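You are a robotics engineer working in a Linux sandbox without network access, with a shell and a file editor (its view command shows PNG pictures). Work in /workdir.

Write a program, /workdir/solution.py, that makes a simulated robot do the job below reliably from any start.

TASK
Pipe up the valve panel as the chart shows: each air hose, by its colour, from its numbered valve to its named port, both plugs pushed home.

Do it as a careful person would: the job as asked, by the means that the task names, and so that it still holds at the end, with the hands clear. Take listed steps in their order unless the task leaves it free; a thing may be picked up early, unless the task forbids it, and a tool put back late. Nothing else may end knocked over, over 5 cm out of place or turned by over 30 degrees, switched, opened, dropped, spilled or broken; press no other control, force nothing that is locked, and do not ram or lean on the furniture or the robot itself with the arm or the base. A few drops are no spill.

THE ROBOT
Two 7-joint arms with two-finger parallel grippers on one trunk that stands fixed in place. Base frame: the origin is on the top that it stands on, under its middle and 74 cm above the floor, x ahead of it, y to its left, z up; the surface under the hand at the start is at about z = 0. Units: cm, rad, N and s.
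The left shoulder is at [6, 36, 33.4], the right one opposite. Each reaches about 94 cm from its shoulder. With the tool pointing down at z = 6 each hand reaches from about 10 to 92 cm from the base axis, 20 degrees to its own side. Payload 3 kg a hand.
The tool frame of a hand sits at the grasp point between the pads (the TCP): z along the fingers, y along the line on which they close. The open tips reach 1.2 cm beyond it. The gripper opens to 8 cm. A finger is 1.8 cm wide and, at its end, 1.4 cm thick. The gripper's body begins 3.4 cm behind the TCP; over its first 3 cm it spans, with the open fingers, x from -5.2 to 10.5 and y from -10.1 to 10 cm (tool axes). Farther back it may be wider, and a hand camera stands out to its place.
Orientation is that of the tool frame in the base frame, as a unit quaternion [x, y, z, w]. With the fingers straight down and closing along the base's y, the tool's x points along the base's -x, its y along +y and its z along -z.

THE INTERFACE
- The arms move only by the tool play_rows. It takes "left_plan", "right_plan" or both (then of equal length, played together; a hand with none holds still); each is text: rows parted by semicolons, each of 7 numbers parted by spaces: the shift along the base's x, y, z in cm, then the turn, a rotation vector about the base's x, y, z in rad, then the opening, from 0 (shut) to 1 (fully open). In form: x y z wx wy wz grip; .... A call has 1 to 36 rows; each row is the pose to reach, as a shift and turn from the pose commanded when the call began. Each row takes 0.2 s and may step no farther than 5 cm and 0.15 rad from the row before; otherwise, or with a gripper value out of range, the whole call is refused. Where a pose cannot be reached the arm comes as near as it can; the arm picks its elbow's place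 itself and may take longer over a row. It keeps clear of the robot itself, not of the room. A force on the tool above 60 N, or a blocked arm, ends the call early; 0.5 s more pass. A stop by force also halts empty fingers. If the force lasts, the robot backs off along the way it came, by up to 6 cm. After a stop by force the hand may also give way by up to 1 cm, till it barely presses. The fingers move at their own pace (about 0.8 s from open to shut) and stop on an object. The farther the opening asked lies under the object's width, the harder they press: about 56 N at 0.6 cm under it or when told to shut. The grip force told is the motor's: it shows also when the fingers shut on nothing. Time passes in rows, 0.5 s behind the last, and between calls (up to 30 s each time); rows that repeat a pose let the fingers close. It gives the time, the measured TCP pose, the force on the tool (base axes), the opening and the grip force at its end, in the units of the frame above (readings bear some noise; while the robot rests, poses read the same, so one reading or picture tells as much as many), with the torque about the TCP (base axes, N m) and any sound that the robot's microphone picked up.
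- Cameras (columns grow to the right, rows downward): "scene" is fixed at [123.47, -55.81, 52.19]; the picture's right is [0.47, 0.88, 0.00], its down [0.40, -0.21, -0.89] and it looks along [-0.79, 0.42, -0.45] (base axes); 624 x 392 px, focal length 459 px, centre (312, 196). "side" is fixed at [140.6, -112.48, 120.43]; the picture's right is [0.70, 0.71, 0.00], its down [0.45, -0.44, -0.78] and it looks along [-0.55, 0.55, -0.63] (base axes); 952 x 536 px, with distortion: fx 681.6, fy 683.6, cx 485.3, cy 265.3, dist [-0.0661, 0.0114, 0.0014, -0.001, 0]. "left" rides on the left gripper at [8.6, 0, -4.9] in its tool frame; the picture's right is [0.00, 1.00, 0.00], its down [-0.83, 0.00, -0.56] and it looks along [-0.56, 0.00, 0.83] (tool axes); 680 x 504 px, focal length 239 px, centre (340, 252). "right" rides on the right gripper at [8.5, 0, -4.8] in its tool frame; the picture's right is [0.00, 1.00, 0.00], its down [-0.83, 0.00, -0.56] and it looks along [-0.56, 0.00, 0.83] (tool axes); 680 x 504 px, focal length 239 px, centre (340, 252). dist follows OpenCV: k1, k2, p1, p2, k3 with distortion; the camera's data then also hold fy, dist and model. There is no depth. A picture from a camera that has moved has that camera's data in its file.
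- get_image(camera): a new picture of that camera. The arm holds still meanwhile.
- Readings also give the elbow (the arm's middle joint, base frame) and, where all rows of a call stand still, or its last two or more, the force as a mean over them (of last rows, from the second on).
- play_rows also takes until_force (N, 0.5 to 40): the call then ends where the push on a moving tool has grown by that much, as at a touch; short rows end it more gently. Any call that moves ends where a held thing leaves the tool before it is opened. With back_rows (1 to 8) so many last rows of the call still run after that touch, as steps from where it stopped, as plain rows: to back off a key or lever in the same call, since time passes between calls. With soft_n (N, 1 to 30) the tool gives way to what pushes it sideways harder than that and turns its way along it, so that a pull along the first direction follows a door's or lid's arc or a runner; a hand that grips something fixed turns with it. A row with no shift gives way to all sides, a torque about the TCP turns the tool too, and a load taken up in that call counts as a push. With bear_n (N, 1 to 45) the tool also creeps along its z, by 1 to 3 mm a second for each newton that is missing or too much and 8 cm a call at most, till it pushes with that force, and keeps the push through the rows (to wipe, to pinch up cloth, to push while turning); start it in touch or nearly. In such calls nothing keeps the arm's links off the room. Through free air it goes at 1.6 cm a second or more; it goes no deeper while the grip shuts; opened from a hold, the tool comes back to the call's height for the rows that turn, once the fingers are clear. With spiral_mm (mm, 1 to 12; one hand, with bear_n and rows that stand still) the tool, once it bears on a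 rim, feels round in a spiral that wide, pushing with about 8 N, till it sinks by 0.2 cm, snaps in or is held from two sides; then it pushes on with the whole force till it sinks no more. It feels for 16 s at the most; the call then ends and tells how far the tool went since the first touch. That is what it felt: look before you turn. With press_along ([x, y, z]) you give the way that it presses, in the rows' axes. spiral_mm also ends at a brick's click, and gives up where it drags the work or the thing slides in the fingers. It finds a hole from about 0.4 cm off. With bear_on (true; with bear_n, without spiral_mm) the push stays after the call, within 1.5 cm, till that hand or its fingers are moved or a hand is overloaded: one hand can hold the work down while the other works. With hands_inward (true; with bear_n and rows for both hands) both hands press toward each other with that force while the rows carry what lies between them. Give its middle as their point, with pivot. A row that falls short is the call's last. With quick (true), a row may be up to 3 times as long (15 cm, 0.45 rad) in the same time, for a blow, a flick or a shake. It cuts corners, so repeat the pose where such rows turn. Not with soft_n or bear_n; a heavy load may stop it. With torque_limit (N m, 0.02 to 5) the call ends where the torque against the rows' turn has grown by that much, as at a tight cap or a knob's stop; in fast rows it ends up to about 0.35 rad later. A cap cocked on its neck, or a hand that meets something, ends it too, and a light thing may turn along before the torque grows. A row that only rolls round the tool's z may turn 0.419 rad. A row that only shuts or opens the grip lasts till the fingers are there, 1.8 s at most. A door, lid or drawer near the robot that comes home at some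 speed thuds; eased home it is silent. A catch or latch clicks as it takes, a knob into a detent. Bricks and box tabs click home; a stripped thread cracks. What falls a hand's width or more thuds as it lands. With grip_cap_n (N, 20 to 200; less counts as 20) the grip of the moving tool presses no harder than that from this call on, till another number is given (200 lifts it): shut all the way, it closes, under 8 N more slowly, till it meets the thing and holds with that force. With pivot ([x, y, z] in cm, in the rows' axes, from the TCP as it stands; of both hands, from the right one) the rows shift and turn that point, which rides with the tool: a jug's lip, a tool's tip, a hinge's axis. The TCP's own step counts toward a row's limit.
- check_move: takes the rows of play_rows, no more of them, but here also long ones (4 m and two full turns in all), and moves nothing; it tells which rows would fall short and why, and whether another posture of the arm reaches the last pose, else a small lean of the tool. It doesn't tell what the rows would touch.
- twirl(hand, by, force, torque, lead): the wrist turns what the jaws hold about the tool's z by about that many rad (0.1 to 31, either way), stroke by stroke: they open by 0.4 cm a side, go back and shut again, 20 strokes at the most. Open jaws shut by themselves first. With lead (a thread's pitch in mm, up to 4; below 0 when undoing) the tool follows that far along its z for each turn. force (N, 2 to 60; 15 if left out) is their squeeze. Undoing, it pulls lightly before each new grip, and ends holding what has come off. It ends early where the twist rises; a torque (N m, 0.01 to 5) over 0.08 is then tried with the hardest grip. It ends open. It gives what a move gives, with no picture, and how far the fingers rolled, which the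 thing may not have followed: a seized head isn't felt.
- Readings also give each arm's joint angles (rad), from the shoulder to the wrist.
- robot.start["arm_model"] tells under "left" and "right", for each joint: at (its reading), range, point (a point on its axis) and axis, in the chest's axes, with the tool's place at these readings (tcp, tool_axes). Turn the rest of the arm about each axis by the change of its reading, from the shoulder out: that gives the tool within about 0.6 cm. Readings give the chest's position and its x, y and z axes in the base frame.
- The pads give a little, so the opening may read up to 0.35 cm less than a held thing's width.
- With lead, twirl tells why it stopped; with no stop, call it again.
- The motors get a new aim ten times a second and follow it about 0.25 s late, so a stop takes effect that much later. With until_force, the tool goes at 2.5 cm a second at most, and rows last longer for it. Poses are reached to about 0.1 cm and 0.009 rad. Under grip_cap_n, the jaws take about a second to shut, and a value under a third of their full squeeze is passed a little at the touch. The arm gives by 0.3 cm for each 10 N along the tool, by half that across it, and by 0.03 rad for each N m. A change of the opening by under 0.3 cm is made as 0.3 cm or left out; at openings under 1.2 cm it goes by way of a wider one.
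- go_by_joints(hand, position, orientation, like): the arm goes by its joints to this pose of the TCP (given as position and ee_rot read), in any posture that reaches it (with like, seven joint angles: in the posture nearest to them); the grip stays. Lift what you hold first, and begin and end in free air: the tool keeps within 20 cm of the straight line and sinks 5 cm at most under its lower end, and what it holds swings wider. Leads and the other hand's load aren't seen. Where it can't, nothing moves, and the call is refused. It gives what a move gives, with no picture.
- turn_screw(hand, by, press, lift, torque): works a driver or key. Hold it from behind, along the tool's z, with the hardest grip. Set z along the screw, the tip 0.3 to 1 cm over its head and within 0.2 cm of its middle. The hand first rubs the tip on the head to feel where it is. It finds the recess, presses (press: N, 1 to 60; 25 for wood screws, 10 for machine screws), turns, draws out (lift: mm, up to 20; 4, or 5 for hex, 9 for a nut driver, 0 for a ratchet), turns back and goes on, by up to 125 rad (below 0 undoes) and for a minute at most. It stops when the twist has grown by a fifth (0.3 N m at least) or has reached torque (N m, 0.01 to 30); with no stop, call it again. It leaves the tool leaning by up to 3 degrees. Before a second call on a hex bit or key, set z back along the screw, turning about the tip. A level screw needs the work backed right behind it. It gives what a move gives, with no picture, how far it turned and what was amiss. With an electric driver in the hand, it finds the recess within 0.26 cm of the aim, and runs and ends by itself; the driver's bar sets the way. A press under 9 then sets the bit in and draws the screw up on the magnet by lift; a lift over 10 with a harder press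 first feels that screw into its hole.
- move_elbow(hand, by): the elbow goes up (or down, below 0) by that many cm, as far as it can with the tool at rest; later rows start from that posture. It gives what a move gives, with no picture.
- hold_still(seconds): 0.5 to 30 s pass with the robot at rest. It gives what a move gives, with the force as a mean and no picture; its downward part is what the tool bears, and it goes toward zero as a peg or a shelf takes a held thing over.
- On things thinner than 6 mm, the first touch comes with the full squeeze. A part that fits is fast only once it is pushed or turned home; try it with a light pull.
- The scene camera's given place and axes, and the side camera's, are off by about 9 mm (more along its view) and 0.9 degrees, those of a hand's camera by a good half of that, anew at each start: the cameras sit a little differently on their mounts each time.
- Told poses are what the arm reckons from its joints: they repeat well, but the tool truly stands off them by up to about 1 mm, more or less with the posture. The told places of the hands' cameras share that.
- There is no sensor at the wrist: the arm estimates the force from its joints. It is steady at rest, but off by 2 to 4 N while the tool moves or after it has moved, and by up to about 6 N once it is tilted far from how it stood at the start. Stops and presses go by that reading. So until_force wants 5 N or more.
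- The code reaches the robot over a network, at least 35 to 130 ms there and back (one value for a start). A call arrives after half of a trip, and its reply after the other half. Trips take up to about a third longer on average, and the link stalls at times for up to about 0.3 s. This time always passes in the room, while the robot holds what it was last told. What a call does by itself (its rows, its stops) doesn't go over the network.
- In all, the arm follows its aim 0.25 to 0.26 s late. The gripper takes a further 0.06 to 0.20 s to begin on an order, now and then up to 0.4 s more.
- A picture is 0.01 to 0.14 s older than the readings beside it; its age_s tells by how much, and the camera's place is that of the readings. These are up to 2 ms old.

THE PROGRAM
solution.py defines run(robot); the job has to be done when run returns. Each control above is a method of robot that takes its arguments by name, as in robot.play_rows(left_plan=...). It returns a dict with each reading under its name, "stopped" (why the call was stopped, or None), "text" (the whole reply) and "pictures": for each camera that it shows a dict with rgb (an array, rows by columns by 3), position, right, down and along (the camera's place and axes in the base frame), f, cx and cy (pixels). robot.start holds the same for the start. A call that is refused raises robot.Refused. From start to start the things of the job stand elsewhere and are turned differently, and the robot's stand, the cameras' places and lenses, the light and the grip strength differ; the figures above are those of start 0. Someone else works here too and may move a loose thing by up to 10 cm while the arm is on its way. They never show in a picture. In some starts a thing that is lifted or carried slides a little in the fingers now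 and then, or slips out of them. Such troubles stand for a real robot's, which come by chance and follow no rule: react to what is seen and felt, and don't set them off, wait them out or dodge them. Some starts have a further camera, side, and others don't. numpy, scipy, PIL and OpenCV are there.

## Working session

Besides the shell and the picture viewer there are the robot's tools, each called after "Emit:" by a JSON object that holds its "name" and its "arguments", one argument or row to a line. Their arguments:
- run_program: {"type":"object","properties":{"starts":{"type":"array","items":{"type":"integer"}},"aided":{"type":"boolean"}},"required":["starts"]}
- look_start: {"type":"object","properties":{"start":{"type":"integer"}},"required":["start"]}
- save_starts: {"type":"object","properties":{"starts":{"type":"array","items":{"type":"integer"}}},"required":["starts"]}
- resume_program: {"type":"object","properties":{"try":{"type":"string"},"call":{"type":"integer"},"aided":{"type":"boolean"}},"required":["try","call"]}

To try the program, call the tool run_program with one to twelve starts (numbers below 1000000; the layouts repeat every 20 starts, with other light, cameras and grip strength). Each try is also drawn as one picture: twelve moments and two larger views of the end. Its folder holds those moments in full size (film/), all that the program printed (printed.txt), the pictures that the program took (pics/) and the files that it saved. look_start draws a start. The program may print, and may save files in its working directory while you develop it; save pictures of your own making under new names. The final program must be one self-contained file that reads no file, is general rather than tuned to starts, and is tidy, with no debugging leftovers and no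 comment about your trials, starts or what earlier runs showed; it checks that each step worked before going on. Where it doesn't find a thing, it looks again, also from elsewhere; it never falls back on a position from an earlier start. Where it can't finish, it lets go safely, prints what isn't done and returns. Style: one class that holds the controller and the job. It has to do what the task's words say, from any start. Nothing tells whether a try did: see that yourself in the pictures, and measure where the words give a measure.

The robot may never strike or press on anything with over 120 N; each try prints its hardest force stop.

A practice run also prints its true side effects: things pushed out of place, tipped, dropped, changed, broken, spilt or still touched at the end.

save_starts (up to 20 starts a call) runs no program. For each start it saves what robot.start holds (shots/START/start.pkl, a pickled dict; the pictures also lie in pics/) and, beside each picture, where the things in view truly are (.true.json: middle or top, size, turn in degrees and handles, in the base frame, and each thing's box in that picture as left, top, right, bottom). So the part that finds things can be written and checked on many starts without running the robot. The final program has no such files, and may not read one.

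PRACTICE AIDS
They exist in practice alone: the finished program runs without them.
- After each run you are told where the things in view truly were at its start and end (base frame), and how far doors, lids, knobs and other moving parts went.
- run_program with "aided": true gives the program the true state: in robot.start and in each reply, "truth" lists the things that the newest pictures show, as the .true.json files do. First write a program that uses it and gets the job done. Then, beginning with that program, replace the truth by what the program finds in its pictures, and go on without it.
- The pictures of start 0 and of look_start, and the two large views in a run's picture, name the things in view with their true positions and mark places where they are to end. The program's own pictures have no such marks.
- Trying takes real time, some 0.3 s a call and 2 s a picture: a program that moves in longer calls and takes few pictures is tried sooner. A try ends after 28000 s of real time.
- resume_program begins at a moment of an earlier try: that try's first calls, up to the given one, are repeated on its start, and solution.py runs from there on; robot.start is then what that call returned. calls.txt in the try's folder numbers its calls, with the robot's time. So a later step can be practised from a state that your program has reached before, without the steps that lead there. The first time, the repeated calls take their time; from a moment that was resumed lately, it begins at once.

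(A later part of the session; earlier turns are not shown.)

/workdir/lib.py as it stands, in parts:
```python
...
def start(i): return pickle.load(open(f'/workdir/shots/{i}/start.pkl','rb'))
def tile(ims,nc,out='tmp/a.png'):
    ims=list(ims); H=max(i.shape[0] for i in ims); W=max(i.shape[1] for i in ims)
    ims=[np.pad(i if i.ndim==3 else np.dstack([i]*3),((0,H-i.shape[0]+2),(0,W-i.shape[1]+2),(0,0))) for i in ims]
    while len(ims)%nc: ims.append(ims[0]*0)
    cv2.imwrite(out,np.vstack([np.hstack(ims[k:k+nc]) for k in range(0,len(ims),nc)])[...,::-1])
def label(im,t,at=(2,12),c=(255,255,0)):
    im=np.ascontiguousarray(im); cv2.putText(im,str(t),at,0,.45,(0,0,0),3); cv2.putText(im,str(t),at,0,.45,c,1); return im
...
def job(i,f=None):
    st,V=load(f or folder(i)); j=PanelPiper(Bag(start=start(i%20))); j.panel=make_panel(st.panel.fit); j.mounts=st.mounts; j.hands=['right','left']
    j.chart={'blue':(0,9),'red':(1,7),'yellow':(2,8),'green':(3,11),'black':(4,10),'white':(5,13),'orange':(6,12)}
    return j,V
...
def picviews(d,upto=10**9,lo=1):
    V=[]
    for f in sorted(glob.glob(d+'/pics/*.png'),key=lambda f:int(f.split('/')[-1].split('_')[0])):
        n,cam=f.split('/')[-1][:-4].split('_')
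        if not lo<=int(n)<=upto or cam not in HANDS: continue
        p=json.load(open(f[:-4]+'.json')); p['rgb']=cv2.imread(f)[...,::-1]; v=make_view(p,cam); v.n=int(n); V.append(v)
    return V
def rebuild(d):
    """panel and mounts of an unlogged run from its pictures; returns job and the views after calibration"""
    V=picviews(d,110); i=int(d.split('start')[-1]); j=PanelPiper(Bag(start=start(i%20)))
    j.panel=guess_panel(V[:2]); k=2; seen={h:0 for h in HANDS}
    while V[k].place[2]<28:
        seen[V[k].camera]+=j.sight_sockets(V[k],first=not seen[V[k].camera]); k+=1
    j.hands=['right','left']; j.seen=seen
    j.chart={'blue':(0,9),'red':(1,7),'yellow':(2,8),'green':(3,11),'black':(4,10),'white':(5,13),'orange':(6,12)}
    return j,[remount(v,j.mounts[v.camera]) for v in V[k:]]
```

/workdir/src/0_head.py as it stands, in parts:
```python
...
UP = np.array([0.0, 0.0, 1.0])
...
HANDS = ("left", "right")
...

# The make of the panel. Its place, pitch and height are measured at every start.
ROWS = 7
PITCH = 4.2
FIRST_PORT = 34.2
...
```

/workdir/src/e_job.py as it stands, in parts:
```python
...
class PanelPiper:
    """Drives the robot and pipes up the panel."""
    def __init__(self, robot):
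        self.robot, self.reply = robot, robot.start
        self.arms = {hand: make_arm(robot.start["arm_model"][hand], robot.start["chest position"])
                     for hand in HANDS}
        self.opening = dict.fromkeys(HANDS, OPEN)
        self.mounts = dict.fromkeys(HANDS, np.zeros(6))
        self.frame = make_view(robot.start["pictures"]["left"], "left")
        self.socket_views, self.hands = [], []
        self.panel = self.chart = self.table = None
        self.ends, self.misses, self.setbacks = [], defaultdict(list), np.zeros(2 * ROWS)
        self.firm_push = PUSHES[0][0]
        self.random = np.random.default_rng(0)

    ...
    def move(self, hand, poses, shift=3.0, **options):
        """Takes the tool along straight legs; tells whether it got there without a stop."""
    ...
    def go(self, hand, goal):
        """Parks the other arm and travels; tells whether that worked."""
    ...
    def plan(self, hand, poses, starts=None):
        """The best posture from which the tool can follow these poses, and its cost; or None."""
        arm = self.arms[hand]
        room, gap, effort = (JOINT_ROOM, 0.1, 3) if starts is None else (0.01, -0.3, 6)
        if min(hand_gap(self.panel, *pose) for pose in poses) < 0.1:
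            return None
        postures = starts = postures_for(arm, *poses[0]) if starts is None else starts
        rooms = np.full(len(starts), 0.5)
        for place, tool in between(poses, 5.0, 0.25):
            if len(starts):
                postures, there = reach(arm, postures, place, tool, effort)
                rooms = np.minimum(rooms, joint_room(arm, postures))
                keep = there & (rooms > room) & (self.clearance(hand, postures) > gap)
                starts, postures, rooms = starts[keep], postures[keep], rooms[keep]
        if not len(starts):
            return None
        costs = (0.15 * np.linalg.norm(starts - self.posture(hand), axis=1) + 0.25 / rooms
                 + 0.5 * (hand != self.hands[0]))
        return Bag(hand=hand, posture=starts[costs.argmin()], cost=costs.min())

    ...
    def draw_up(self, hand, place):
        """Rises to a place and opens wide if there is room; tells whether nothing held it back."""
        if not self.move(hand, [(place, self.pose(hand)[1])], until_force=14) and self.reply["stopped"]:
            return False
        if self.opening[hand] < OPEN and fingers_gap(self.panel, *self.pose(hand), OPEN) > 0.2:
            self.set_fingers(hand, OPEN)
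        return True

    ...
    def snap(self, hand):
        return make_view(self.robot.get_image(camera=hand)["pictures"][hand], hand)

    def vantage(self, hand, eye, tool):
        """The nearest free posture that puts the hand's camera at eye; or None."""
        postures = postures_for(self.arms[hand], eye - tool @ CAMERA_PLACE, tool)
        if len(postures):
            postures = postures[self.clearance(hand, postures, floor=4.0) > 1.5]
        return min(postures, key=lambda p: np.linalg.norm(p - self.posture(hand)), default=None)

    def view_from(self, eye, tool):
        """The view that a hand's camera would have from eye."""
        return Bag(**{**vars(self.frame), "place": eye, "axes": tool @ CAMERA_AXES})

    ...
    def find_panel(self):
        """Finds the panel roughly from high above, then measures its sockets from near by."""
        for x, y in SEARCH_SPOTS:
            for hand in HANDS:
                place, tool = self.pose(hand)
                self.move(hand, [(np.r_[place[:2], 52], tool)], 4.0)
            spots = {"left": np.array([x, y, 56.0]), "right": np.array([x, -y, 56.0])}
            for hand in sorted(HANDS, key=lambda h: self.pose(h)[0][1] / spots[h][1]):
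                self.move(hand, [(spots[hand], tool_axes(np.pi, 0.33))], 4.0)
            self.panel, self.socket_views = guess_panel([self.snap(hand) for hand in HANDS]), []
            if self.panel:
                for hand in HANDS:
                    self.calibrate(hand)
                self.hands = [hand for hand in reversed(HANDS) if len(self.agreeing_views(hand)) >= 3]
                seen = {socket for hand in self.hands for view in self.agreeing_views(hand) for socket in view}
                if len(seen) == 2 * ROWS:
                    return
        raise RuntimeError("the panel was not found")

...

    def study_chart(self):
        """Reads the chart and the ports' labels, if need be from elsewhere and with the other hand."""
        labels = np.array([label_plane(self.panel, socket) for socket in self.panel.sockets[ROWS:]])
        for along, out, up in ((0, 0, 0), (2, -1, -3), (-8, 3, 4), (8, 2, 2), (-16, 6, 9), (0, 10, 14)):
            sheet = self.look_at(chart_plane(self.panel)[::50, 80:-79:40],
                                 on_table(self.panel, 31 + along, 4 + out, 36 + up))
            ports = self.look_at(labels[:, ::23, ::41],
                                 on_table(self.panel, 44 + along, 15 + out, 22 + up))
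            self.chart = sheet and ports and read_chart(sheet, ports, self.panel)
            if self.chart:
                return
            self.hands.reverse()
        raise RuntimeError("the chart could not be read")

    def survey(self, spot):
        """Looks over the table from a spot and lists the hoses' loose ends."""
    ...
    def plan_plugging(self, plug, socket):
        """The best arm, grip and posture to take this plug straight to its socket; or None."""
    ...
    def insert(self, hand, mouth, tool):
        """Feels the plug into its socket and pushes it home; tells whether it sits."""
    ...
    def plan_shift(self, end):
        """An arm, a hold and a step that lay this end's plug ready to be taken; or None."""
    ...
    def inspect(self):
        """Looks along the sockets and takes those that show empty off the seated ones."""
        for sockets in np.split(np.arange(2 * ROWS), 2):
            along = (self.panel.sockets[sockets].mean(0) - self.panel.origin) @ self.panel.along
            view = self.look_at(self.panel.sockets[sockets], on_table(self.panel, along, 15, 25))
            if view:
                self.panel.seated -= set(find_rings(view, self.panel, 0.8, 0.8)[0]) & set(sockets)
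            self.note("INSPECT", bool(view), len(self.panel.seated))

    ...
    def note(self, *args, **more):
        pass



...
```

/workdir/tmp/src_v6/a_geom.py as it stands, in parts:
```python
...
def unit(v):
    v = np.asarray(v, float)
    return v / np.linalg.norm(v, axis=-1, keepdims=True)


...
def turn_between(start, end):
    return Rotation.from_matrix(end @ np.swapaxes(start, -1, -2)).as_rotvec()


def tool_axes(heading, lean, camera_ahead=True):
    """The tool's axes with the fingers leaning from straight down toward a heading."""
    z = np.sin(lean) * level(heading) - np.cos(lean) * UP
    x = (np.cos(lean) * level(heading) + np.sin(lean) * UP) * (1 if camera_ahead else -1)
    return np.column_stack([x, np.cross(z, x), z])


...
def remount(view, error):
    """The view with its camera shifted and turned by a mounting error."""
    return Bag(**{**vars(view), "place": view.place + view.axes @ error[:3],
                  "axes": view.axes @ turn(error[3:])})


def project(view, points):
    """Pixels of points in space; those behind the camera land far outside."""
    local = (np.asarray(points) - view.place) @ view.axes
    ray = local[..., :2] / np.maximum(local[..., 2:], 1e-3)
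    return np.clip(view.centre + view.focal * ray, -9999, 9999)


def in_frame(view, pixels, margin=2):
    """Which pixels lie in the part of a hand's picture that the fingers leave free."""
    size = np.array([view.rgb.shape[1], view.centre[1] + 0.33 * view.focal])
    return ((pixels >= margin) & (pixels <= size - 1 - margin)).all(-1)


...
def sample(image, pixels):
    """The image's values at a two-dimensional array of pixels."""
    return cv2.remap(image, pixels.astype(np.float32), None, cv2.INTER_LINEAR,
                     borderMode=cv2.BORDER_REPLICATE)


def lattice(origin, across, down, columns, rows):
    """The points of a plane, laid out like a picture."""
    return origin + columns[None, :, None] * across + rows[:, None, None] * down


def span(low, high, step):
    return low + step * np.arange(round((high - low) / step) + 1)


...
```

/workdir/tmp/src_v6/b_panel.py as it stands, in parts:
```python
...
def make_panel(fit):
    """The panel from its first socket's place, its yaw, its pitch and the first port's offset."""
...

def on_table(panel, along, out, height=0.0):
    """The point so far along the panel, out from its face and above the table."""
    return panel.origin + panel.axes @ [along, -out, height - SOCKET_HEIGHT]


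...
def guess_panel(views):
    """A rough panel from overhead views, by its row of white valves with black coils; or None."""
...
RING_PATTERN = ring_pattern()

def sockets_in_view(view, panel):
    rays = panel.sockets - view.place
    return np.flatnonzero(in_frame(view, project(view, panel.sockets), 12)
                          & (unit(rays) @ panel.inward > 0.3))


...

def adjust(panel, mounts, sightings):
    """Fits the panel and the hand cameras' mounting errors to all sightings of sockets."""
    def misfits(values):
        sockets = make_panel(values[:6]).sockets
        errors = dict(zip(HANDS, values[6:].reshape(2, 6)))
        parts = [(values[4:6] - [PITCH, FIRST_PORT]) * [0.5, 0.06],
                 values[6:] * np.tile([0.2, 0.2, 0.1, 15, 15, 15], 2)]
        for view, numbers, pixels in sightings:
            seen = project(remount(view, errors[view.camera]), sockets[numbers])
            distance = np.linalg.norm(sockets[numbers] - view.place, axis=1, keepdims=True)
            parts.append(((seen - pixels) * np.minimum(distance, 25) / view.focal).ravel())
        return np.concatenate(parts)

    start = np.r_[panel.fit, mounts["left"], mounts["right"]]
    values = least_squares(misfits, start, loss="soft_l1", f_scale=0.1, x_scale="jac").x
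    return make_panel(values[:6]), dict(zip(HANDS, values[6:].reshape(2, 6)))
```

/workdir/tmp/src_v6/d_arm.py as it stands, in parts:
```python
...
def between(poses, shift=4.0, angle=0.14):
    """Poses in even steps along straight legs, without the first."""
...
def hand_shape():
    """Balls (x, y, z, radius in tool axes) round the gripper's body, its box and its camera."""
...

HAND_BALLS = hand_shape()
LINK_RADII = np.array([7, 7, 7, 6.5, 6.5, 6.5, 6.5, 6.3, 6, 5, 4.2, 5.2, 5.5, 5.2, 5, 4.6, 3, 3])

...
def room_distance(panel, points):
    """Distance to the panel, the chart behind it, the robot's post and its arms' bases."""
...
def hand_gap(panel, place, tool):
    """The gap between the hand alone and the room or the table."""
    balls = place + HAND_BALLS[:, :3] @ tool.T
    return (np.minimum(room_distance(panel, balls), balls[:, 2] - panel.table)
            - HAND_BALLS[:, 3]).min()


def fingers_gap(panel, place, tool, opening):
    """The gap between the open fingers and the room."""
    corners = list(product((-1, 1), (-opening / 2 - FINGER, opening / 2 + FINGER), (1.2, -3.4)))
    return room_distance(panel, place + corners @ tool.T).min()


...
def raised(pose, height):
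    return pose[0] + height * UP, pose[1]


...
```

```bash
cd /workdir && pkill -f "python3 tmp/w2.py"; python3 - <<'E'
p='src/b_panel.py'; s=open(p).read()
def rep(a,b):
    global s
    assert s.count(a)==1,(s.count(a),a)
    s=s.replace(a,b)
a=s.index('def sockets_in_view'); b=s.index('def adjust')
s=s[:a]+'''def in_sight(view, panel, points):
    """Which points of the panel's face a view takes in, not too much from the side."""
    return in_frame(view, project(view, points), 12) & (unit(points - view.place) @ panel.inward > 0.3)


def find_rings(view, panel):
    """The pixels of the empty sockets that show on or near the panel's face."""
    points = lattice(panel.origin, panel.along, UP, span(-9, 69, 0.05), span(-6.5, 6.5, 0.05))
    face = sample(view.rgb, project(view, points)).astype(np.float32)
    score = cv2.matchTemplate(face, RING_PATTERN, cv2.TM_CCOEFF_NORMED)
    peaks = (score > 0.78) & (score == cv2.dilate(score, np.ones((41, 41))))
    rings, half = np.empty((0, 3)), len(RING_PATTERN) // 2
    for row, column in np.argwhere(peaks[1:-1, 1:-1]) + 1:
        aside, up = (0.05 * (after - before) / (4 * peak - 2 * before - 2 * after) for before, peak, after
                     in (score[row, column - 1:column + 2], score[row - 1:row + 2, column]))
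        rings = np.vstack([rings, points[row + half, column + half] + aside * panel.along + up * UP])
    return project(view, rings[in_sight(view, panel, rings)])


def number_rings(view, panel, pixels, within):
    """The sockets' numbers and the pixels of those rings that show within so far of a socket."""
    scale = np.linalg.norm(panel.sockets - view.place, axis=1) / view.focal
    apart = np.linalg.norm(pixels[:, None] - project(view, panel.sockets), axis=-1)
    numbers = apart.argmin(1)
    near = apart.min(1) * scale[numbers] < within
    return numbers[near], pixels[near]


'''+s[b:]
rep('''    return make_panel(values[:6]), dict(zip(HANDS, values[6:].reshape(2, 6)))
''','''    return make_panel(values[:6]), dict(zip(HANDS, values[6:].reshape(2, 6)))


def fit_sockets(panel, mounts, views):
    """A panel and mounting errors settled from these, and the rings that they do and don't explain."""
    def sightings(within):
        return [(view, *number_rings(remount(view, mounts[view.camera]), panel, view.rings, within))
                for view in views]

    for within in (8, 3, 1):
        panel, mounts = adjust(panel, mounts, sightings(within))
    sockets = [number for _, numbers, _ in sightings(0.3) for number in numbers]
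    return Bag(panel=panel, mounts=mounts, sockets=set(sockets),
               strays=sum(len(view.rings) for view in views) - len(sockets))
''')
rep('x_scale="jac").x','x_scale="jac", max_nfev=30).x')
open(p,'w').write(s)

p='src/e_job.py'; s=open(p).read()
a=s.index('            self.panel, self.socket_views = guess_panel'); b=s.index('    def study_chart')
s=s[:a]+'''            rough = guess_panel([self.snap(hand) for hand in HANDS])
            if rough and self.calibrate(rough):
                return
        raise RuntimeError("the panel was not found")

    def calibrate(self, rough):
        """Fixes the panel and the hands' cameras; tells whether all sockets and rings agree with that."""
        self.panel, self.mounts, self.socket_views, self.hands, fit = rough, AS_TOLD, [], [], None
        for hand in HANDS:
            for count, view in enumerate(islice(self.tour_sockets(hand), 6), 1):
                self.socket_views.append(view)
                fit = self.best_fit(rough)
                self.panel, self.mounts = fit.panel, fit.mounts
                self.note("FIT", hand, len(view.rings), fit.strays, len(fit.sockets), fit.panel.fit, fit.mounts[hand])
                if count == 3:
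                    self.hands.insert(0, hand)
        return self.hands and len(fit.sockets) == 2 * ROWS and fit.strays < len(self.socket_views)

    def tour_sockets(self, hand):
        """Takes a hand all round the sockets and yields the views that show some."""
        stands = []
        for along, swing, lean in product((10, 22, 38, 50), np.arange(8) * np.pi / 4, (0.0, 0.65)):
            eye = on_table(self.panel, along, 15, 23)
            tool = tool_axes(self.panel.heading + swing, lean)
            count = in_sight(self.view_from(eye, tool), self.panel, self.panel.sockets).sum()
            if count >= 5:
                stands.append(Bag(eye=eye, tool=tool, worth=count, novelty=9.0))
        while stands:
            stand = stands.pop(np.argmax([s.worth * s.novelty for s in stands]))
            posture = self.vantage(hand, stand.eye, stand.tool)
            if posture is None or not self.go(hand, posture):
                continue
            view = self.snap(hand)
            if len(find_rings(view, self.panel)) >= 3:
                yield view
            for s in stands:
                s.novelty = min(s.novelty, np.linalg.norm(turn_between(s.tool, stand.tool))
                                + np.linalg.norm(s.eye - stand.eye) / 40)

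    def best_fit(self, rough):
        """The fit that explains the most rings in all views of the sockets.

        Sockets look alike and may be miscounted, which leaves stray rings. Then the fit begins anew
        from places round the rough panel.
        """
        for view in self.socket_views:
            view.rings = find_rings(remount(view, self.mounts[view.camera]), self.panel)
        best = fit_sockets(self.panel, self.mounts, self.socket_views)
        for along, depth in product((0, -2, 2, -4, 4), (0, -2.5, 2.5)):
            if best.strays:
                panel = make_panel(rough.fit + np.r_[rough.axes @ [along, depth, 0], 0, 0, 0])
                best = min(best, fit_sockets(panel, AS_TOLD, self.socket_views), key=lambda fit: fit.strays)
        return best

'''+s[b:]
rep('self.mounts = dict.fromkeys(HANDS, np.zeros(6))','self.mounts = AS_TOLD')
rep('''                self.panel.seated -= set(find_rings(view, self.panel, 0.8, 0.8)[0]) & set(sockets)
''','''                empty, _ = number_rings(view, self.panel, find_rings(view, self.panel), 0.8)
                self.panel.seated -= set(empty) & set(sockets)
''')
open(p,'w').write(s)
p='src/0_head.py'; s=open(p).read()
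rep('\n\n# The make of the panel','\nAS_TOLD = dict.fromkeys(HANDS, np.zeros(6))\n\n# The make of the panel')
open(p,'w').write(s)
E
sed -i 's/AS_TOLD/EXACT_MOUNTS/g' src/*.py
cat > tmp/w2.py <<'E'
# calibration regression on saved views, with added mount errors and bad guesses
exec(open('lib.py').read())
cv2.setNumThreads(1)
trials=int(sys.argv[1])
for d in sys.argv[2:]:
    V=picviews(d,125); i=int(d.split('start')[-1]); g=guess_panel(V[:2]); W=[]
    for v in V[2:]:
        if v.place[2]>=28: break
        W.append(v)
    rng=np.random.default_rng(i); ref=None; out=[]
    for t in range(trials):
        j=PanelPiper(Bag(start=start(i%20))); t0=time.process_time(); N=[]; j.note=lambda *a:N.append(a)
        err={h:rng.normal(size=6)*[.7,.7,1.,.01,.01,.01]*(t>0) for h in HANDS}
        rough=make_panel(g.fit+(t>0)*np.r_[g.axes@(rng.normal(size=3)*[1.3,1.0,.3]),rng.normal()*.01,0,0])
        WW=[remount(remount(v,ref[1][v.camera]),err[v.camera]) if t else v for v in W]
        j.tour_sockets=lambda h:(v for v in WW if v.camera==h and len(find_rings(v,j.panel))>=3)
        ok=j.calibrate(rough)
        if not t: ref=(j.panel,j.mounts); out.append('r%d'%sum(len(v.rings) for v in j.socket_views))
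        e=abs(j.panel.sockets-ref[0].sockets).max(); w=max([abs(n[5][:3]-ref[0].origin).max() for n in N],default=-1)
        out.append('%s e%.1f w%.0f s%s %.0fs'%('ok' if ok else 'FAIL',e,w,N[-1][3] if N else '-',time.process_time()-t0))
    print(i,*out,sep='|',flush=True)
E
export OMP_NUM_THREADS=1; timeout 560 python3 tmp/w2.py 4 runs/025_start126 runs/025_start121 runs/025_start128 & OMP_NUM_THREADS=1 timeout 560 python3 tmp/w2.py 4 runs/017_start110 runs/017_start112 runs/017_start113; wait
```

```text
126|r96|ok e0.0 w1 s0 5s|ok e0.0 w2 s0 6s|FAIL e36.1 w19 s0 2s|FAIL e4.3 w4 s0 2s
110|r98|ok e0.0 w1 s0 5s|ok e0.0 w1 s0 5s|ok e0.0 w1 s0 5s|ok e0.0 w0 s0 5s
121|r100|ok e0.0 w1 s0 4s|FAIL e18.3 w18 s0 1s|ok e0.0 w0 s0 4s|ok e0.1 w1 s0 3s
112|r101|ok e0.0 w0 s0 5s|ok e0.0 w2 s0 6s|ok e0.0 w1 s0 5s|ok e0.0 w1 s0 4s
128|r96|ok e0.0 w1 s0 5s|ok e0.0 w2 s0 3s|FAIL e3.6 w-1 s- 1s|ok e0.0 w1 s0 4s
113|r96|ok e0.0 w1 s0 5s|ok e0.1 w2 s0 3s|ok e0.1 w3 s0 2s|FAIL e2.3 w-1 s- 1s
```

```bash
cd /workdir && python3 - <<'E'
p='src/b_panel.py'; s=open(p).read()
def rep(a,b):
    global s
    assert s.count(a)==1,(s.count(a),a)
    s=s.replace(a,b)
rep('''def on_table(panel''','''def displaced(panel, along, depth):
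    return make_panel(panel.fit + np.r_[panel.axes @ [along, depth, 0], 0, 0, 0])


def on_table(panel''')
rep('''def find_rings(view, panel):
    """The pixels of the empty sockets that show on or near the panel's face."""
''','''def find_rings(view, panel):
    """The pixels of the empty sockets that show, even if the panel stands a little nearer or farther."""
    return max((rings_on_face(view, displaced(panel, 0, depth)) for depth in (0, -2.5, 2.5)), key=len)


def rings_on_face(view, panel):
''')
rep('''def fit_sockets(panel, mounts, views):
    """A panel and mounting errors settled from these, and the rings that they do and don't explain."""
''','''def fit_sockets(panel, mounts, views):
    """A panel and mounting errors near these, the sockets seen, and how many rings match no socket."""
''')
rep('''        panel, mounts = adjust(panel, mounts, sightings(within))
''','''        refined = adjust(panel, mounts, sightings(within))
        if abs(refined[0].sockets - panel.sockets).max() < PITCH:
            panel, mounts = refined
''')
open(p,'w').write(s)
p='src/e_job.py'; s=open(p).read()
rep('''                panel = make_panel(rough.fit + np.r_[rough.axes @ [along, depth, 0], 0, 0, 0])
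                best = min(best, fit_sockets(panel, EXACT_MOUNTS, self.socket_views), key=lambda fit: fit.strays)
''','''                other = fit_sockets(displaced(rough, along, depth), EXACT_MOUNTS, self.socket_views)
                best = min(best, other, key=lambda fit: fit.strays)
''')
open(p,'w').write(s)
E
export OMP_NUM_THREADS=1; timeout 570 python3 tmp/w2.py 4 runs/025_* > tmp/w2a.txt 2>&1 & OMP_NUM_THREADS=1 timeout 570 python3 tmp/w2.py 4 runs/017_* > tmp/w2b.txt 2>&1; wait; cat tmp/w2a.txt tmp/w2b.txt | sed 's/ok e0.0 //g;s/ s0//g'
```

```text
120|r100|w0 14s|w2 14s|w0 14s|w4 17s
121|r100|w1 15s|w2 16s|w0 14s|w1 13s
122|r92|w1 14s|w2 14s|w1 14s|w1 14s
123|r101|w0 13s|w1 14s|w1 14s|w4 18s
124|r99|w1 14s|w1 14s|w2 14s|w1 14s
125|r98|w0 13s|w1 13s|w0 13s|w1 13s
103 | [45.237 24.684  3.342] guess[ 0.2 -1.2  0.7] m0.9 | 6+6/12:14 e0.0 | 6+6/12:14 e0.0 | 6+6/12:14 e0.0 | 6+6/12:14 e0.0 | 26s
104 | [ 80.165 -27.237   3.627] guess[-0.4 -0.9  0.4] m0.3 | 6+6/12:14 e0.0 | 0+0/13:0 e8.3 | 7+6/13:14 e0.0 | 0+0/13:0 e4.1 | 30s
105 | [19.636  5.881  3.179] guess[0.1 0.4 0.8] m0.5 | 6+6/12:14 e0.0 | 0+0/12:0 e4.5 | 6+6/12:14 e0.0 | 0+0/12:0 e38.5 | 4s
110|r98|w1 14s|w1 14s|w1 14s|w0 15s
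111|r97|w0 14s|w2 14s|w2 14s|w0 13s
112|r101|w0 14s|w2 14s|w1 14s|w1 14s
113|r96|w1 14s|w2 17s|w4 14s|w1 14s
114|r93|w1 14s|w1 16s|w2 13s|w2 14s
115|r101|w1 14s|w0 14s|w2 14s|w1 13s
```

```bash
cd /workdir && cat > tmp/w3.py <<'E'
exec(open('lib.py').read())
V=picviews(sys.argv[1],int(sys.argv[3]),int(sys.argv[2]))
print([(v.n,v.camera[0],np.round(v.place).astype(int).tolist()) for v in V])
tile([label(cv2.resize(v.rgb,None,fx=.5,fy=.5,interpolation=cv2.INTER_AREA),'%d %s'%(v.n,v.camera)) for v in V],4)
E
python3 tmp/w3.py runs/025_start129 420 478
```

```text
[(422, 'r', [26, -10, 41]), (427, 'r', [43, -47, 17]), (429, 'r', [39, -52, 17]), (447, 'r', [54, -31, 20]), (451, 'r', [26, -10, 41]), (454, 'r', [24, 14, 17]), (456, 'r', [29, 15, 17]), (476, 'r', [46, 11, 21])]
```

View /workdir/tmp/a.png

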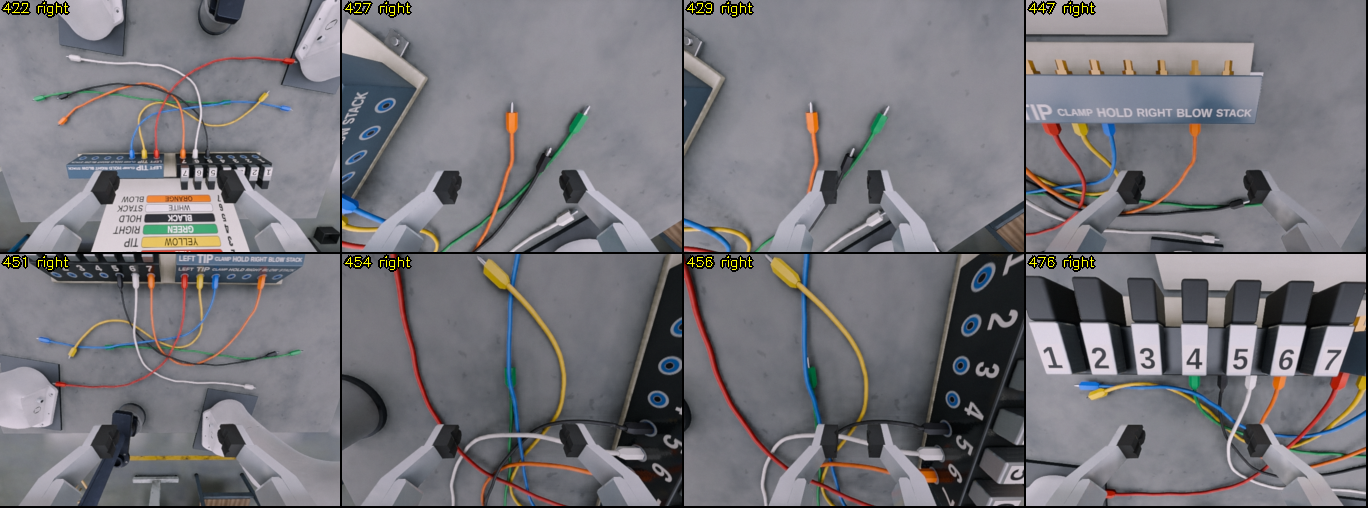

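View /workdir/tmp/a.png

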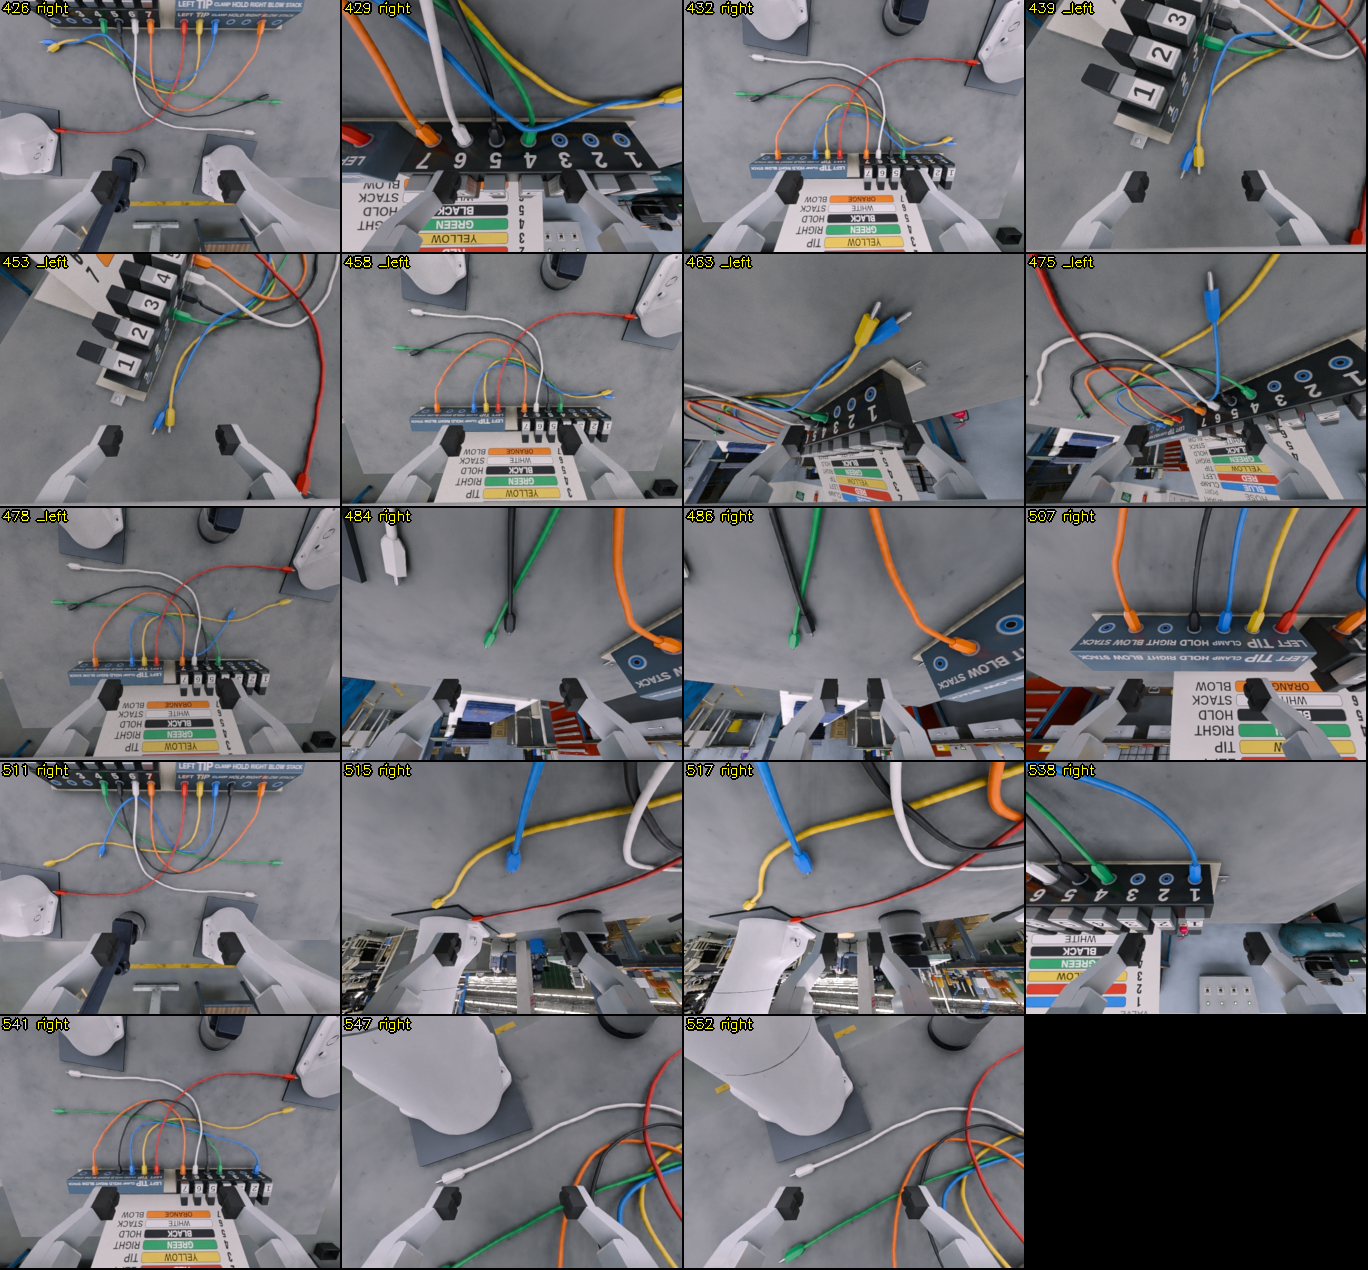

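```bash
cd /workdir && export OMP_NUM_THREADS=1; (nohup python3 tmp/w2.py 4 runs/025_start12[6-9] runs/016_start10[0-5] > tmp/w2c.txt 2>&1 &); (nohup python3 tmp/w2.py 4 runs/017_start11[6-9] runs/016_start10[6-9] runs/021_start20[01] > tmp/w2d.txt 2>&1 &)
```

```text
(no output)
```

Emit:
{"name": "resume_program", "arguments": {
  "try": "025_start129",
  "call": 465
}}

```text
start 129: the program ran to its end; ended at 1058 s after 2 calls; force stops 1, the hardest at 109 N; side effects: vp hose blue is still touched; picture: runs/029_start129/film.png
truly, at the start (base frame, cm): blue air hose middle [31.9, 2.5, -0.3]; blue hose plug middle [21.2, 28.0, 0.1], turned -124.0 degrees; blue hose plug middle [36.6, -27.2, 0.1], turned -144.0 degrees; red air hose middle [19.0, -6.8, -0.2]; red hose plug middle [9.2, 23.1, 0.1], turned 83.0 degrees; red hose plug middle [26.3, -36.7, 0.1], turned -5.0 degrees; yellow air hose middle [34.9, -0.6, -0.3]; yellow hose plug middle [34.6, 30.5, 0.1], turned 47.0 degrees; yellow hose plug middle [39.9, -31.0, 0.1], turned -147.0 degrees; green air hose middle [31.9, -19.7, -0.3]; green hose plug middle [24.5, 11.1, 0.1], turned 99.0 degrees; green hose plug middle [39.5, -50.5, 0.1], turned 99.0 degrees; black air hose middle [41.4, -7.4, -0.3]; black hose plug middle [36.6, 23.9, 0.1], turned 161.0 degrees; black hose plug middle [46.3, -38.8, 0.1], turned 97.0 degrees; white air hose middle [21.3, -9.3, -0.3]
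truly, at the end (base frame, cm): blue air hose middle [34.9, -0.4, 1.1]; blue hose plug middle [35.8, 28.9, 0.1], turned 92.0 degrees; blue hose plug middle [46.9, -19.4, 3.3], turned -100.0 degrees; red air hose middle [20.3, -0.3, 0.5]; red hose plug middle [8.8, 25.9, 0.1], turned 55.0 degrees; red hose plug middle [45.6, -11.1, 3.3], turned 102.0 degrees; yellow air hose middle [34.3, -0.3, 0.2]; yellow hose plug middle [34.1, 27.5, 0.1], turned -50.0 degrees; yellow hose plug middle [46.2, -15.3, 3.3], turned 177.0 degrees; green air hose middle [30.6, -15.5, 0.3]; green hose plug middle [42.0, 10.2, 3.4], turned 115.0 degrees; green hose plug middle [30.8, -46.6, 0.1], turned 149.0 degrees; black air hose middle [26.8, -14.2, 0.6]; black hose plug middle [42.7, 6.0, 3.3], turned 90.0 degrees; black hose plug middle [31.8, -42.0, 0.1], turned -61.0 degrees; white air hose middle [22.6, -12.7, 0.4]
['left_position: [36.17, 24.08, 0.79]', 'left_contact_force: [0.8, 0.3, 0.7]', 'left_grip_width: 3.25', 'left_grasp_force: 0.1', 'right_position: [24.28, -71.83, 57.1]', 'right_contact_force: [2.4, 0.1, -0.1]', 'right_grip_width: 8.0', 'right_grasp_force: 0.1', 'chest position: [0.0, -0.0, 33.39]', 'stops so far: 1, the hardest at 109 N', "stopped in row 17 (left hand): the force on the tool changed by as much as was asked; the commanded pose now lies on the row's line, as far along as the tool got"]
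```

```bash
cd /workdir && cat tmp/w2c.txt tmp/w2d.txt | sed -E 's/ok e0.0 //g;s/ s0//g;s/ [0-9]+s//g' | tr '\n' ' '
```

```text
126|r96|w1|w1|w1|ok e0.1 w6 116|r98|w1 s1|w1 s1|w1 s1|w5 s1 
```

Emit:
{"name": "resume_program", "arguments": {
  "try": "025_start129",
  "call": 444
}}

```text
start 129: the program ran to its end; ended at 1011 s after 2 calls; force stops 1, the hardest at 109 N; side effects: vp hose blue is still touched; vp hose yellow is still touched; picture: runs/030_start129/film.png
truly, at the start (base frame, cm): blue air hose middle [31.9, 2.5, -0.3]; blue hose plug middle [21.2, 28.0, 0.1], turned -124.0 degrees; blue hose plug middle [36.6, -27.2, 0.1], turned -144.0 degrees; red air hose middle [19.0, -6.8, -0.2]; red hose plug middle [9.2, 23.1, 0.1], turned 83.0 degrees; red hose plug middle [26.3, -36.7, 0.1], turned -5.0 degrees; yellow air hose middle [34.9, -0.6, -0.3]; yellow hose plug middle [34.6, 30.5, 0.1], turned 47.0 degrees; yellow hose plug middle [39.9, -31.0, 0.1], turned -147.0 degrees; green air hose middle [31.9, -19.7, -0.3]; green hose plug middle [24.5, 11.1, 0.1], turned 99.0 degrees; green hose plug middle [39.5, -50.5, 0.1], turned 99.0 degrees; black air hose middle [41.4, -7.4, -0.3]; black hose plug middle [36.6, 23.9, 0.1], turned 161.0 degrees; black hose plug middle [46.3, -38.8, 0.1], turned 97.0 degrees; white air hose middle [21.3, -9.3, -0.3]
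truly, at the end (base frame, cm): blue air hose middle [34.8, -2.9, 2.2]; blue hose plug middle [31.9, 23.3, 4.2], turned -133.0 degrees; blue hose plug middle [46.9, -19.4, 3.3], turned -99.0 degrees; red air hose middle [20.3, -0.3, 0.5]; red hose plug middle [8.8, 25.9, 0.1], turned 46.0 degrees; red hose plug middle [45.6, -11.1, 3.3], turned 102.0 degrees; yellow air hose middle [34.0, -2.1, 1.6]; yellow hose plug middle [31.3, 22.4, 6.2], turned -156.0 degrees; yellow hose plug middle [46.2, -15.3, 3.3], turned 179.0 degrees; green air hose middle [30.6, -15.5, 0.4]; green hose plug middle [42.0, 10.2, 3.4], turned 126.0 degrees; green hose plug middle [30.8, -46.7, 0.1], turned 157.0 degrees; black air hose middle [26.8, -14.2, 0.6]; black hose plug middle [42.7, 6.0, 3.3], turned 91.0 degrees; black hose plug middle [31.8, -42.0, 0.1], turned -61.0 degrees; white air hose middle [22.6, -12.7, 0.5]
['left_position: [32.75, 18.75, 6.6]', 'left_contact_force: [1.1, 1.2, 0.7]', 'left_grip_width: 0.47', 'left_grasp_force: 44.7', 'right_position: [24.27, -71.83, 57.11]', 'right_contact_force: [2.6, -1.0, 1.9]', 'right_grip_width: 8.0', 'right_grasp_force: 0.1', 'chest position: [0.01, -0.01, 33.39]', 'stops so far: 1, the hardest at 109 N', 'stopped in row 7 (left hand): the force on the tool passed its limit at 109 N (the readings are from after the stop); the commanded pose is now the measured one']
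```

```bash
cd /workdir; sleep 500; cat tmp/w2c.txt tmp/w2d.txt | sed -E 's/ok e0.0 //g;s/ s0//g;s/ [0-9]+s//g' | tr '\n' ' '
```

```text
(no output)
```

```bash
cd /workdir; python3 - <<'E'
import glob,re
for f in sorted(glob.glob('runs/0*/log.txt')):
    if int(f[5:8])<11: continue
    L=open(f).read().split('\n'); kind=''; last=''
    for k,l in enumerate(L):
        if ' WORK ' in l: kind='plug'
        if l.startswith('#'):
            w=l.split()
            if w[2]=='shift' and w[3]!='None': kind='shift b'+w[4]
            last=' '.join(w[2:5])
        m=re.search(r'limit at (\d+) N',l)
        if m: print(f[5:-8],l.split()[0],l.split()[2],m.group(1)+'N',kind,'|',last,'| z',re.search(r', ([-\d.]+)\] F',l).group(1),re.search(r' w [\d.]+',l).group(0),re.findall(r"\{.*\}",l))
E
```

```text
013_start5 440 go_b 87N shift b7 | carried True 0.42 | z 20.8  w 2.82 []
014_start11 426 go_b 74N shift b5 | carried True 0.41 | z 13.75  w 7.53 []
014_start11 427 go_b 74N shift b5 | carried True 0.41 | z 15.81  w 7.29 []
014_start11 428 go_b 96N shift b5 | carried True 0.41 | z 17.75  w 7.01 []
014_start17 1048 play 60N shift b7 | stand 1.60 0.60 | z 1.23  w 1.59 ["{'until_force': 7}"]
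014_start19 582 play 60N plug | stereo 0.07 0.00 | z 2.04  w 2.26 ["{'until_force': 7}"]
015_start42 216 play 60N shift b0 | stand 2.60 0.80 | z 1.39  w 2.62 ["{'until_force': 7}"]
015_start48 792 play 94N shift b41 | stand 2.00 2.28 | z 4.81  w 2.55 []
022_start207 291 play 60N plug | stereo 0.01 0.00 | z 0.83  w 2.3 ["{'until_force': 7}"]
```

```bash
cd /workdir; python3 - <<'E'
s=open('lib.py').read()
a=s.index("    j.panel=guess_panel(V[:2]); k=2"); b=s.index("    j.chart=",a)
s=s[:a]+'''    k=next(k for k in range(2,99) if V[k].place[2]>=28)
    j.tour_sockets=lambda h:(v for v in V[2:k] if v.camera==h and len(find_rings(v,j.panel))>=3)
    j.ok=j.calibrate(guess_panel(V[:2]))
'''+s[b:]
open('lib.py','w').write(s)
E
ls runs/030_start129/pics runs/030_start129/film | tr '\n' ' '; cat > tmp/w4.py <<'E'
exec(open('lib.py').read())
j,_=rebuild('runs/025_start129'); P=j.panel; P.seated={3,4,5,6,7,8,9,12}
v=[v for v in picviews('runs/030_start129') if v.camera=='left'][-1]
tool=v.axes@np.linalg.inv(CAMERA_AXES); place=np.array([32.75,18.75,6.6])
print(tool,v.place-tool@CAMERA_PLACE,'gap',hand_gap(P,place,tool))
b=place+HAND_BALLS[:,:3]@tool.T; g=room_distance(P,b)-HAND_BALLS[:,3]; k=g.argmin(); print(HAND_BALLS[k],(b[k]-on_table(P,0,0))@P.axes)
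f=cv2.imread(sorted(glob.glob('runs/030_start129/film/*'))[-1])[...,::-1]
tile([v.rgb,f],2)
E
OMP_NUM_THREADS=1 python3 tmp/w4.py
```

```text
runs/030_start129/film: 00_948s.png 01_948s.png 02_948s.png 03_999s.png 04_999s.png 05_999s.png 06_999s.png 07_999s.png 08_999s.png 09_1011s.png 10_1011s.png 11_1011s.png  runs/030_start129/pics: 502_left.json 502_left.png 503_right.json 503_right.png [[ 0.214 -0.952  0.217]
 [-0.7   -0.304 -0.646]
 [ 0.682 -0.014 -0.732]] [32.793 18.822  6.664] gap -0.3109700491935694
[-1.8  -9.75 -3.95  0.5 ] [-2.709  0.47   9.033]
```

View /workdir/tmp/a.png

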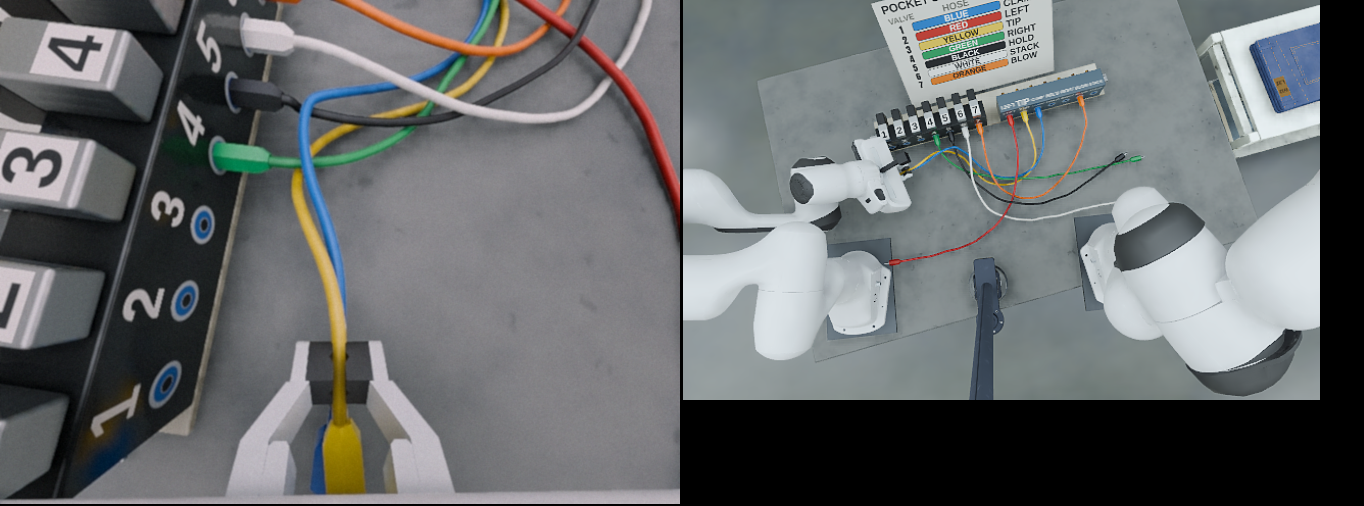

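```bash
cd /workdir; python3 - <<'E'
p='src/d_arm.py'; s=open(p).read()
def rep(a,b):
    global s
    assert s.count(a)==1,(s.count(a),a)
    s=s.replace(a,b)
rep('''HAND_BALLS = hand_shape()
''','''def hand_skin():
    """Balls set closely all over the gripper's body and along the shut fingers."""
    body = [(x * np.interp(z, [-9.8, -3.95], [2.2, 1.8]), 9.75 * y, z, 0.5)
            for x, y, z in product(span(-1, 1, 0.5), span(-1, 1, 0.1), span(-9.8, -3.95, 0.975))
            if max(abs(x), abs(y)) > 0.99 or z > -4]
    return np.array([*body, *product((-0.5, 0.5), (-1.8, 1.8), span(-3.2, 0.8, 1), [0.1])])


HAND_BALLS = hand_shape()
HAND_SKIN = np.vstack([HAND_BALLS, hand_skin()])
''')
rep('''def fingers_gap(''','''def way_clear(panel, poses):
    """Whether the hand clears the room in these poses and cuts no corner between them."""
    for leg in zip(poses, poses[1:]):
        places, tools = map(np.array, zip(leg[0], *between(leg, 0.7, 0.06)))
        balls = places[:, None] + HAND_SKIN[:, :3] @ tools.transpose(0, 2, 1)
        gaps = (room_distance(panel, balls) - HAND_SKIN[:, 3]).min(1)
        if gaps.min() < np.clip(0.6 * min(gaps[0], gaps[-1]), 0.05, 0.7):
            return False
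    return True


def fingers_gap(''')
open(p,'w').write(s)
p='src/e_job.py'; s=open(p).read()
rep('''        if not len(starts):
            return None
        costs''','''        if not len(starts) or not way_clear(self.panel, poses):
            return None
        costs''')
rep('''        """Rises to a place and opens wide if there is room; tells whether nothing held it back."""
        if not self.move(hand, [(place, self.pose(hand)[1])], until_force=14) and self.reply["stopped"]:
''','''        """Rises to a place, or else straight up, and opens wide; tells whether nothing held it back."""
        pose = self.pose(hand)
        aim = max((place, pose[1]), raised(pose, place[2] - pose[0][2]),
                  key=lambda aim: way_clear(self.panel, [pose, aim]))
        if not self.move(hand, [aim], until_force=14) and self.reply["stopped"]:
''')
open(p,'w').write(s)
E
cat > tmp/w5.py <<'E'
# how often the fine check turns plans down, on logged surveys
exec(open('lib.py').read())
from collections import Counter
cv2.setNumThreads(1)
real=way_clear; C=Counter(); mode=[1]
def legs(panel,poses):
    out=[]
    for leg in zip(poses, poses[1:]):
        places, tools = map(np.array, zip(leg[0], *between(leg, 0.7, 0.06)))
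        g=(room_distance(panel, places[:, None] + HAND_SKIN[:, :3] @ tools.transpose(0, 2, 1)) - HAND_SKIN[:, 3]).min(1); out.append((g.min(),min(g[0],g[-1])))
    return np.array(out)
def way_clear(panel,poses):
    if not mode[0]: return True
    ok=real(panel,poses); C[len(poses),'all']+=1
    if not ok:
        g=legs(panel,poses); k=int(np.argmax(g[:,0]<np.clip(.6*g[:,1],.05,.7))); C[len(poses),'leg%d'%k,'end' if g[k,1]<.05 else 'hit' if g[k,0]<0 else 'near']+=1
    return ok
for f in sys.argv[1:]:
    j,V=job(int(f.split('start')[1]),f); L=open(f+'/log.txt').read().split('\n'); seated=set(); when=[]
    for l in L:
        w=l.split()
        if ' WORK ' in l: sock=int(w[4]); when.append((int(w[1]),sock,set(seated)))
        if l.startswith('#') and w[2]=='seated': seated.add(sock)
    S=[v for v in V if 'survey' in v.tag]
    for n,sock,seated in when[::2]:
        v=[v for v in S if v.n<=n][-1]; j.panel.seated=seated; j.look_at=lambda *a:v; j.ends=j.survey(SURVEY_SPOTS[0]); e=[e for e in j.ends if e.socket==sock]
        if not e: continue
        r=[]
        for mode[0] in (0,1):
            d=j.plan_plugging(e[0].plug,sock); s=None if d else j.plan_shift(e[0]); r.append('D' if d else 'S%d'%(s.cost//4) if s else '-')
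        C['res',r[0][0]+'=' if r[0]==r[1] else '>'.join(r)]+=1
print(sorted(C.items(),key=str))
E
export OMP_NUM_THREADS=1; timeout 570 python3 tmp/w5.py runs/024_start229 runs/024_start224 runs/024_start222 runs/024_start220 & timeout 570 python3 tmp/w5.py runs/022_start214 runs/022_start208 runs/024_start225; wait
```

```text
[(('res', '-='), 1), (('res', 'D='), 39), (('res', 'D>S1'), 2), (('res', 'S2>S4'), 1), (('res', 'S4>S6'), 1), (('res', 'S8>S9'), 1), (('res', 'S='), 16), ((10, 'all'), 241), ((10, 'leg0', 'end'), 5), ((10, 'leg1', 'end'), 20), ((2, 'all'), 647), ((2, 'leg0', 'end'), 10), ((2, 'leg0', 'hit'), 2), ((2, 'leg0', 'near'), 3), ((8, 'all'), 76), ((8, 'leg0', 'end'), 13), ((8, 'leg4', 'hit'), 3), ((8, 'leg4', 'near'), 7)]
[(('res', 'D='), 43), (('res', 'D>S1'), 4), (('res', 'S='), 17), ((10, 'all'), 189), ((10, 'leg1', 'end'), 25), ((2, 'all'), 795), ((2, 'leg0', 'end'), 1), ((2, 'leg0', 'hit'), 1), ((8, 'all'), 28)]
```

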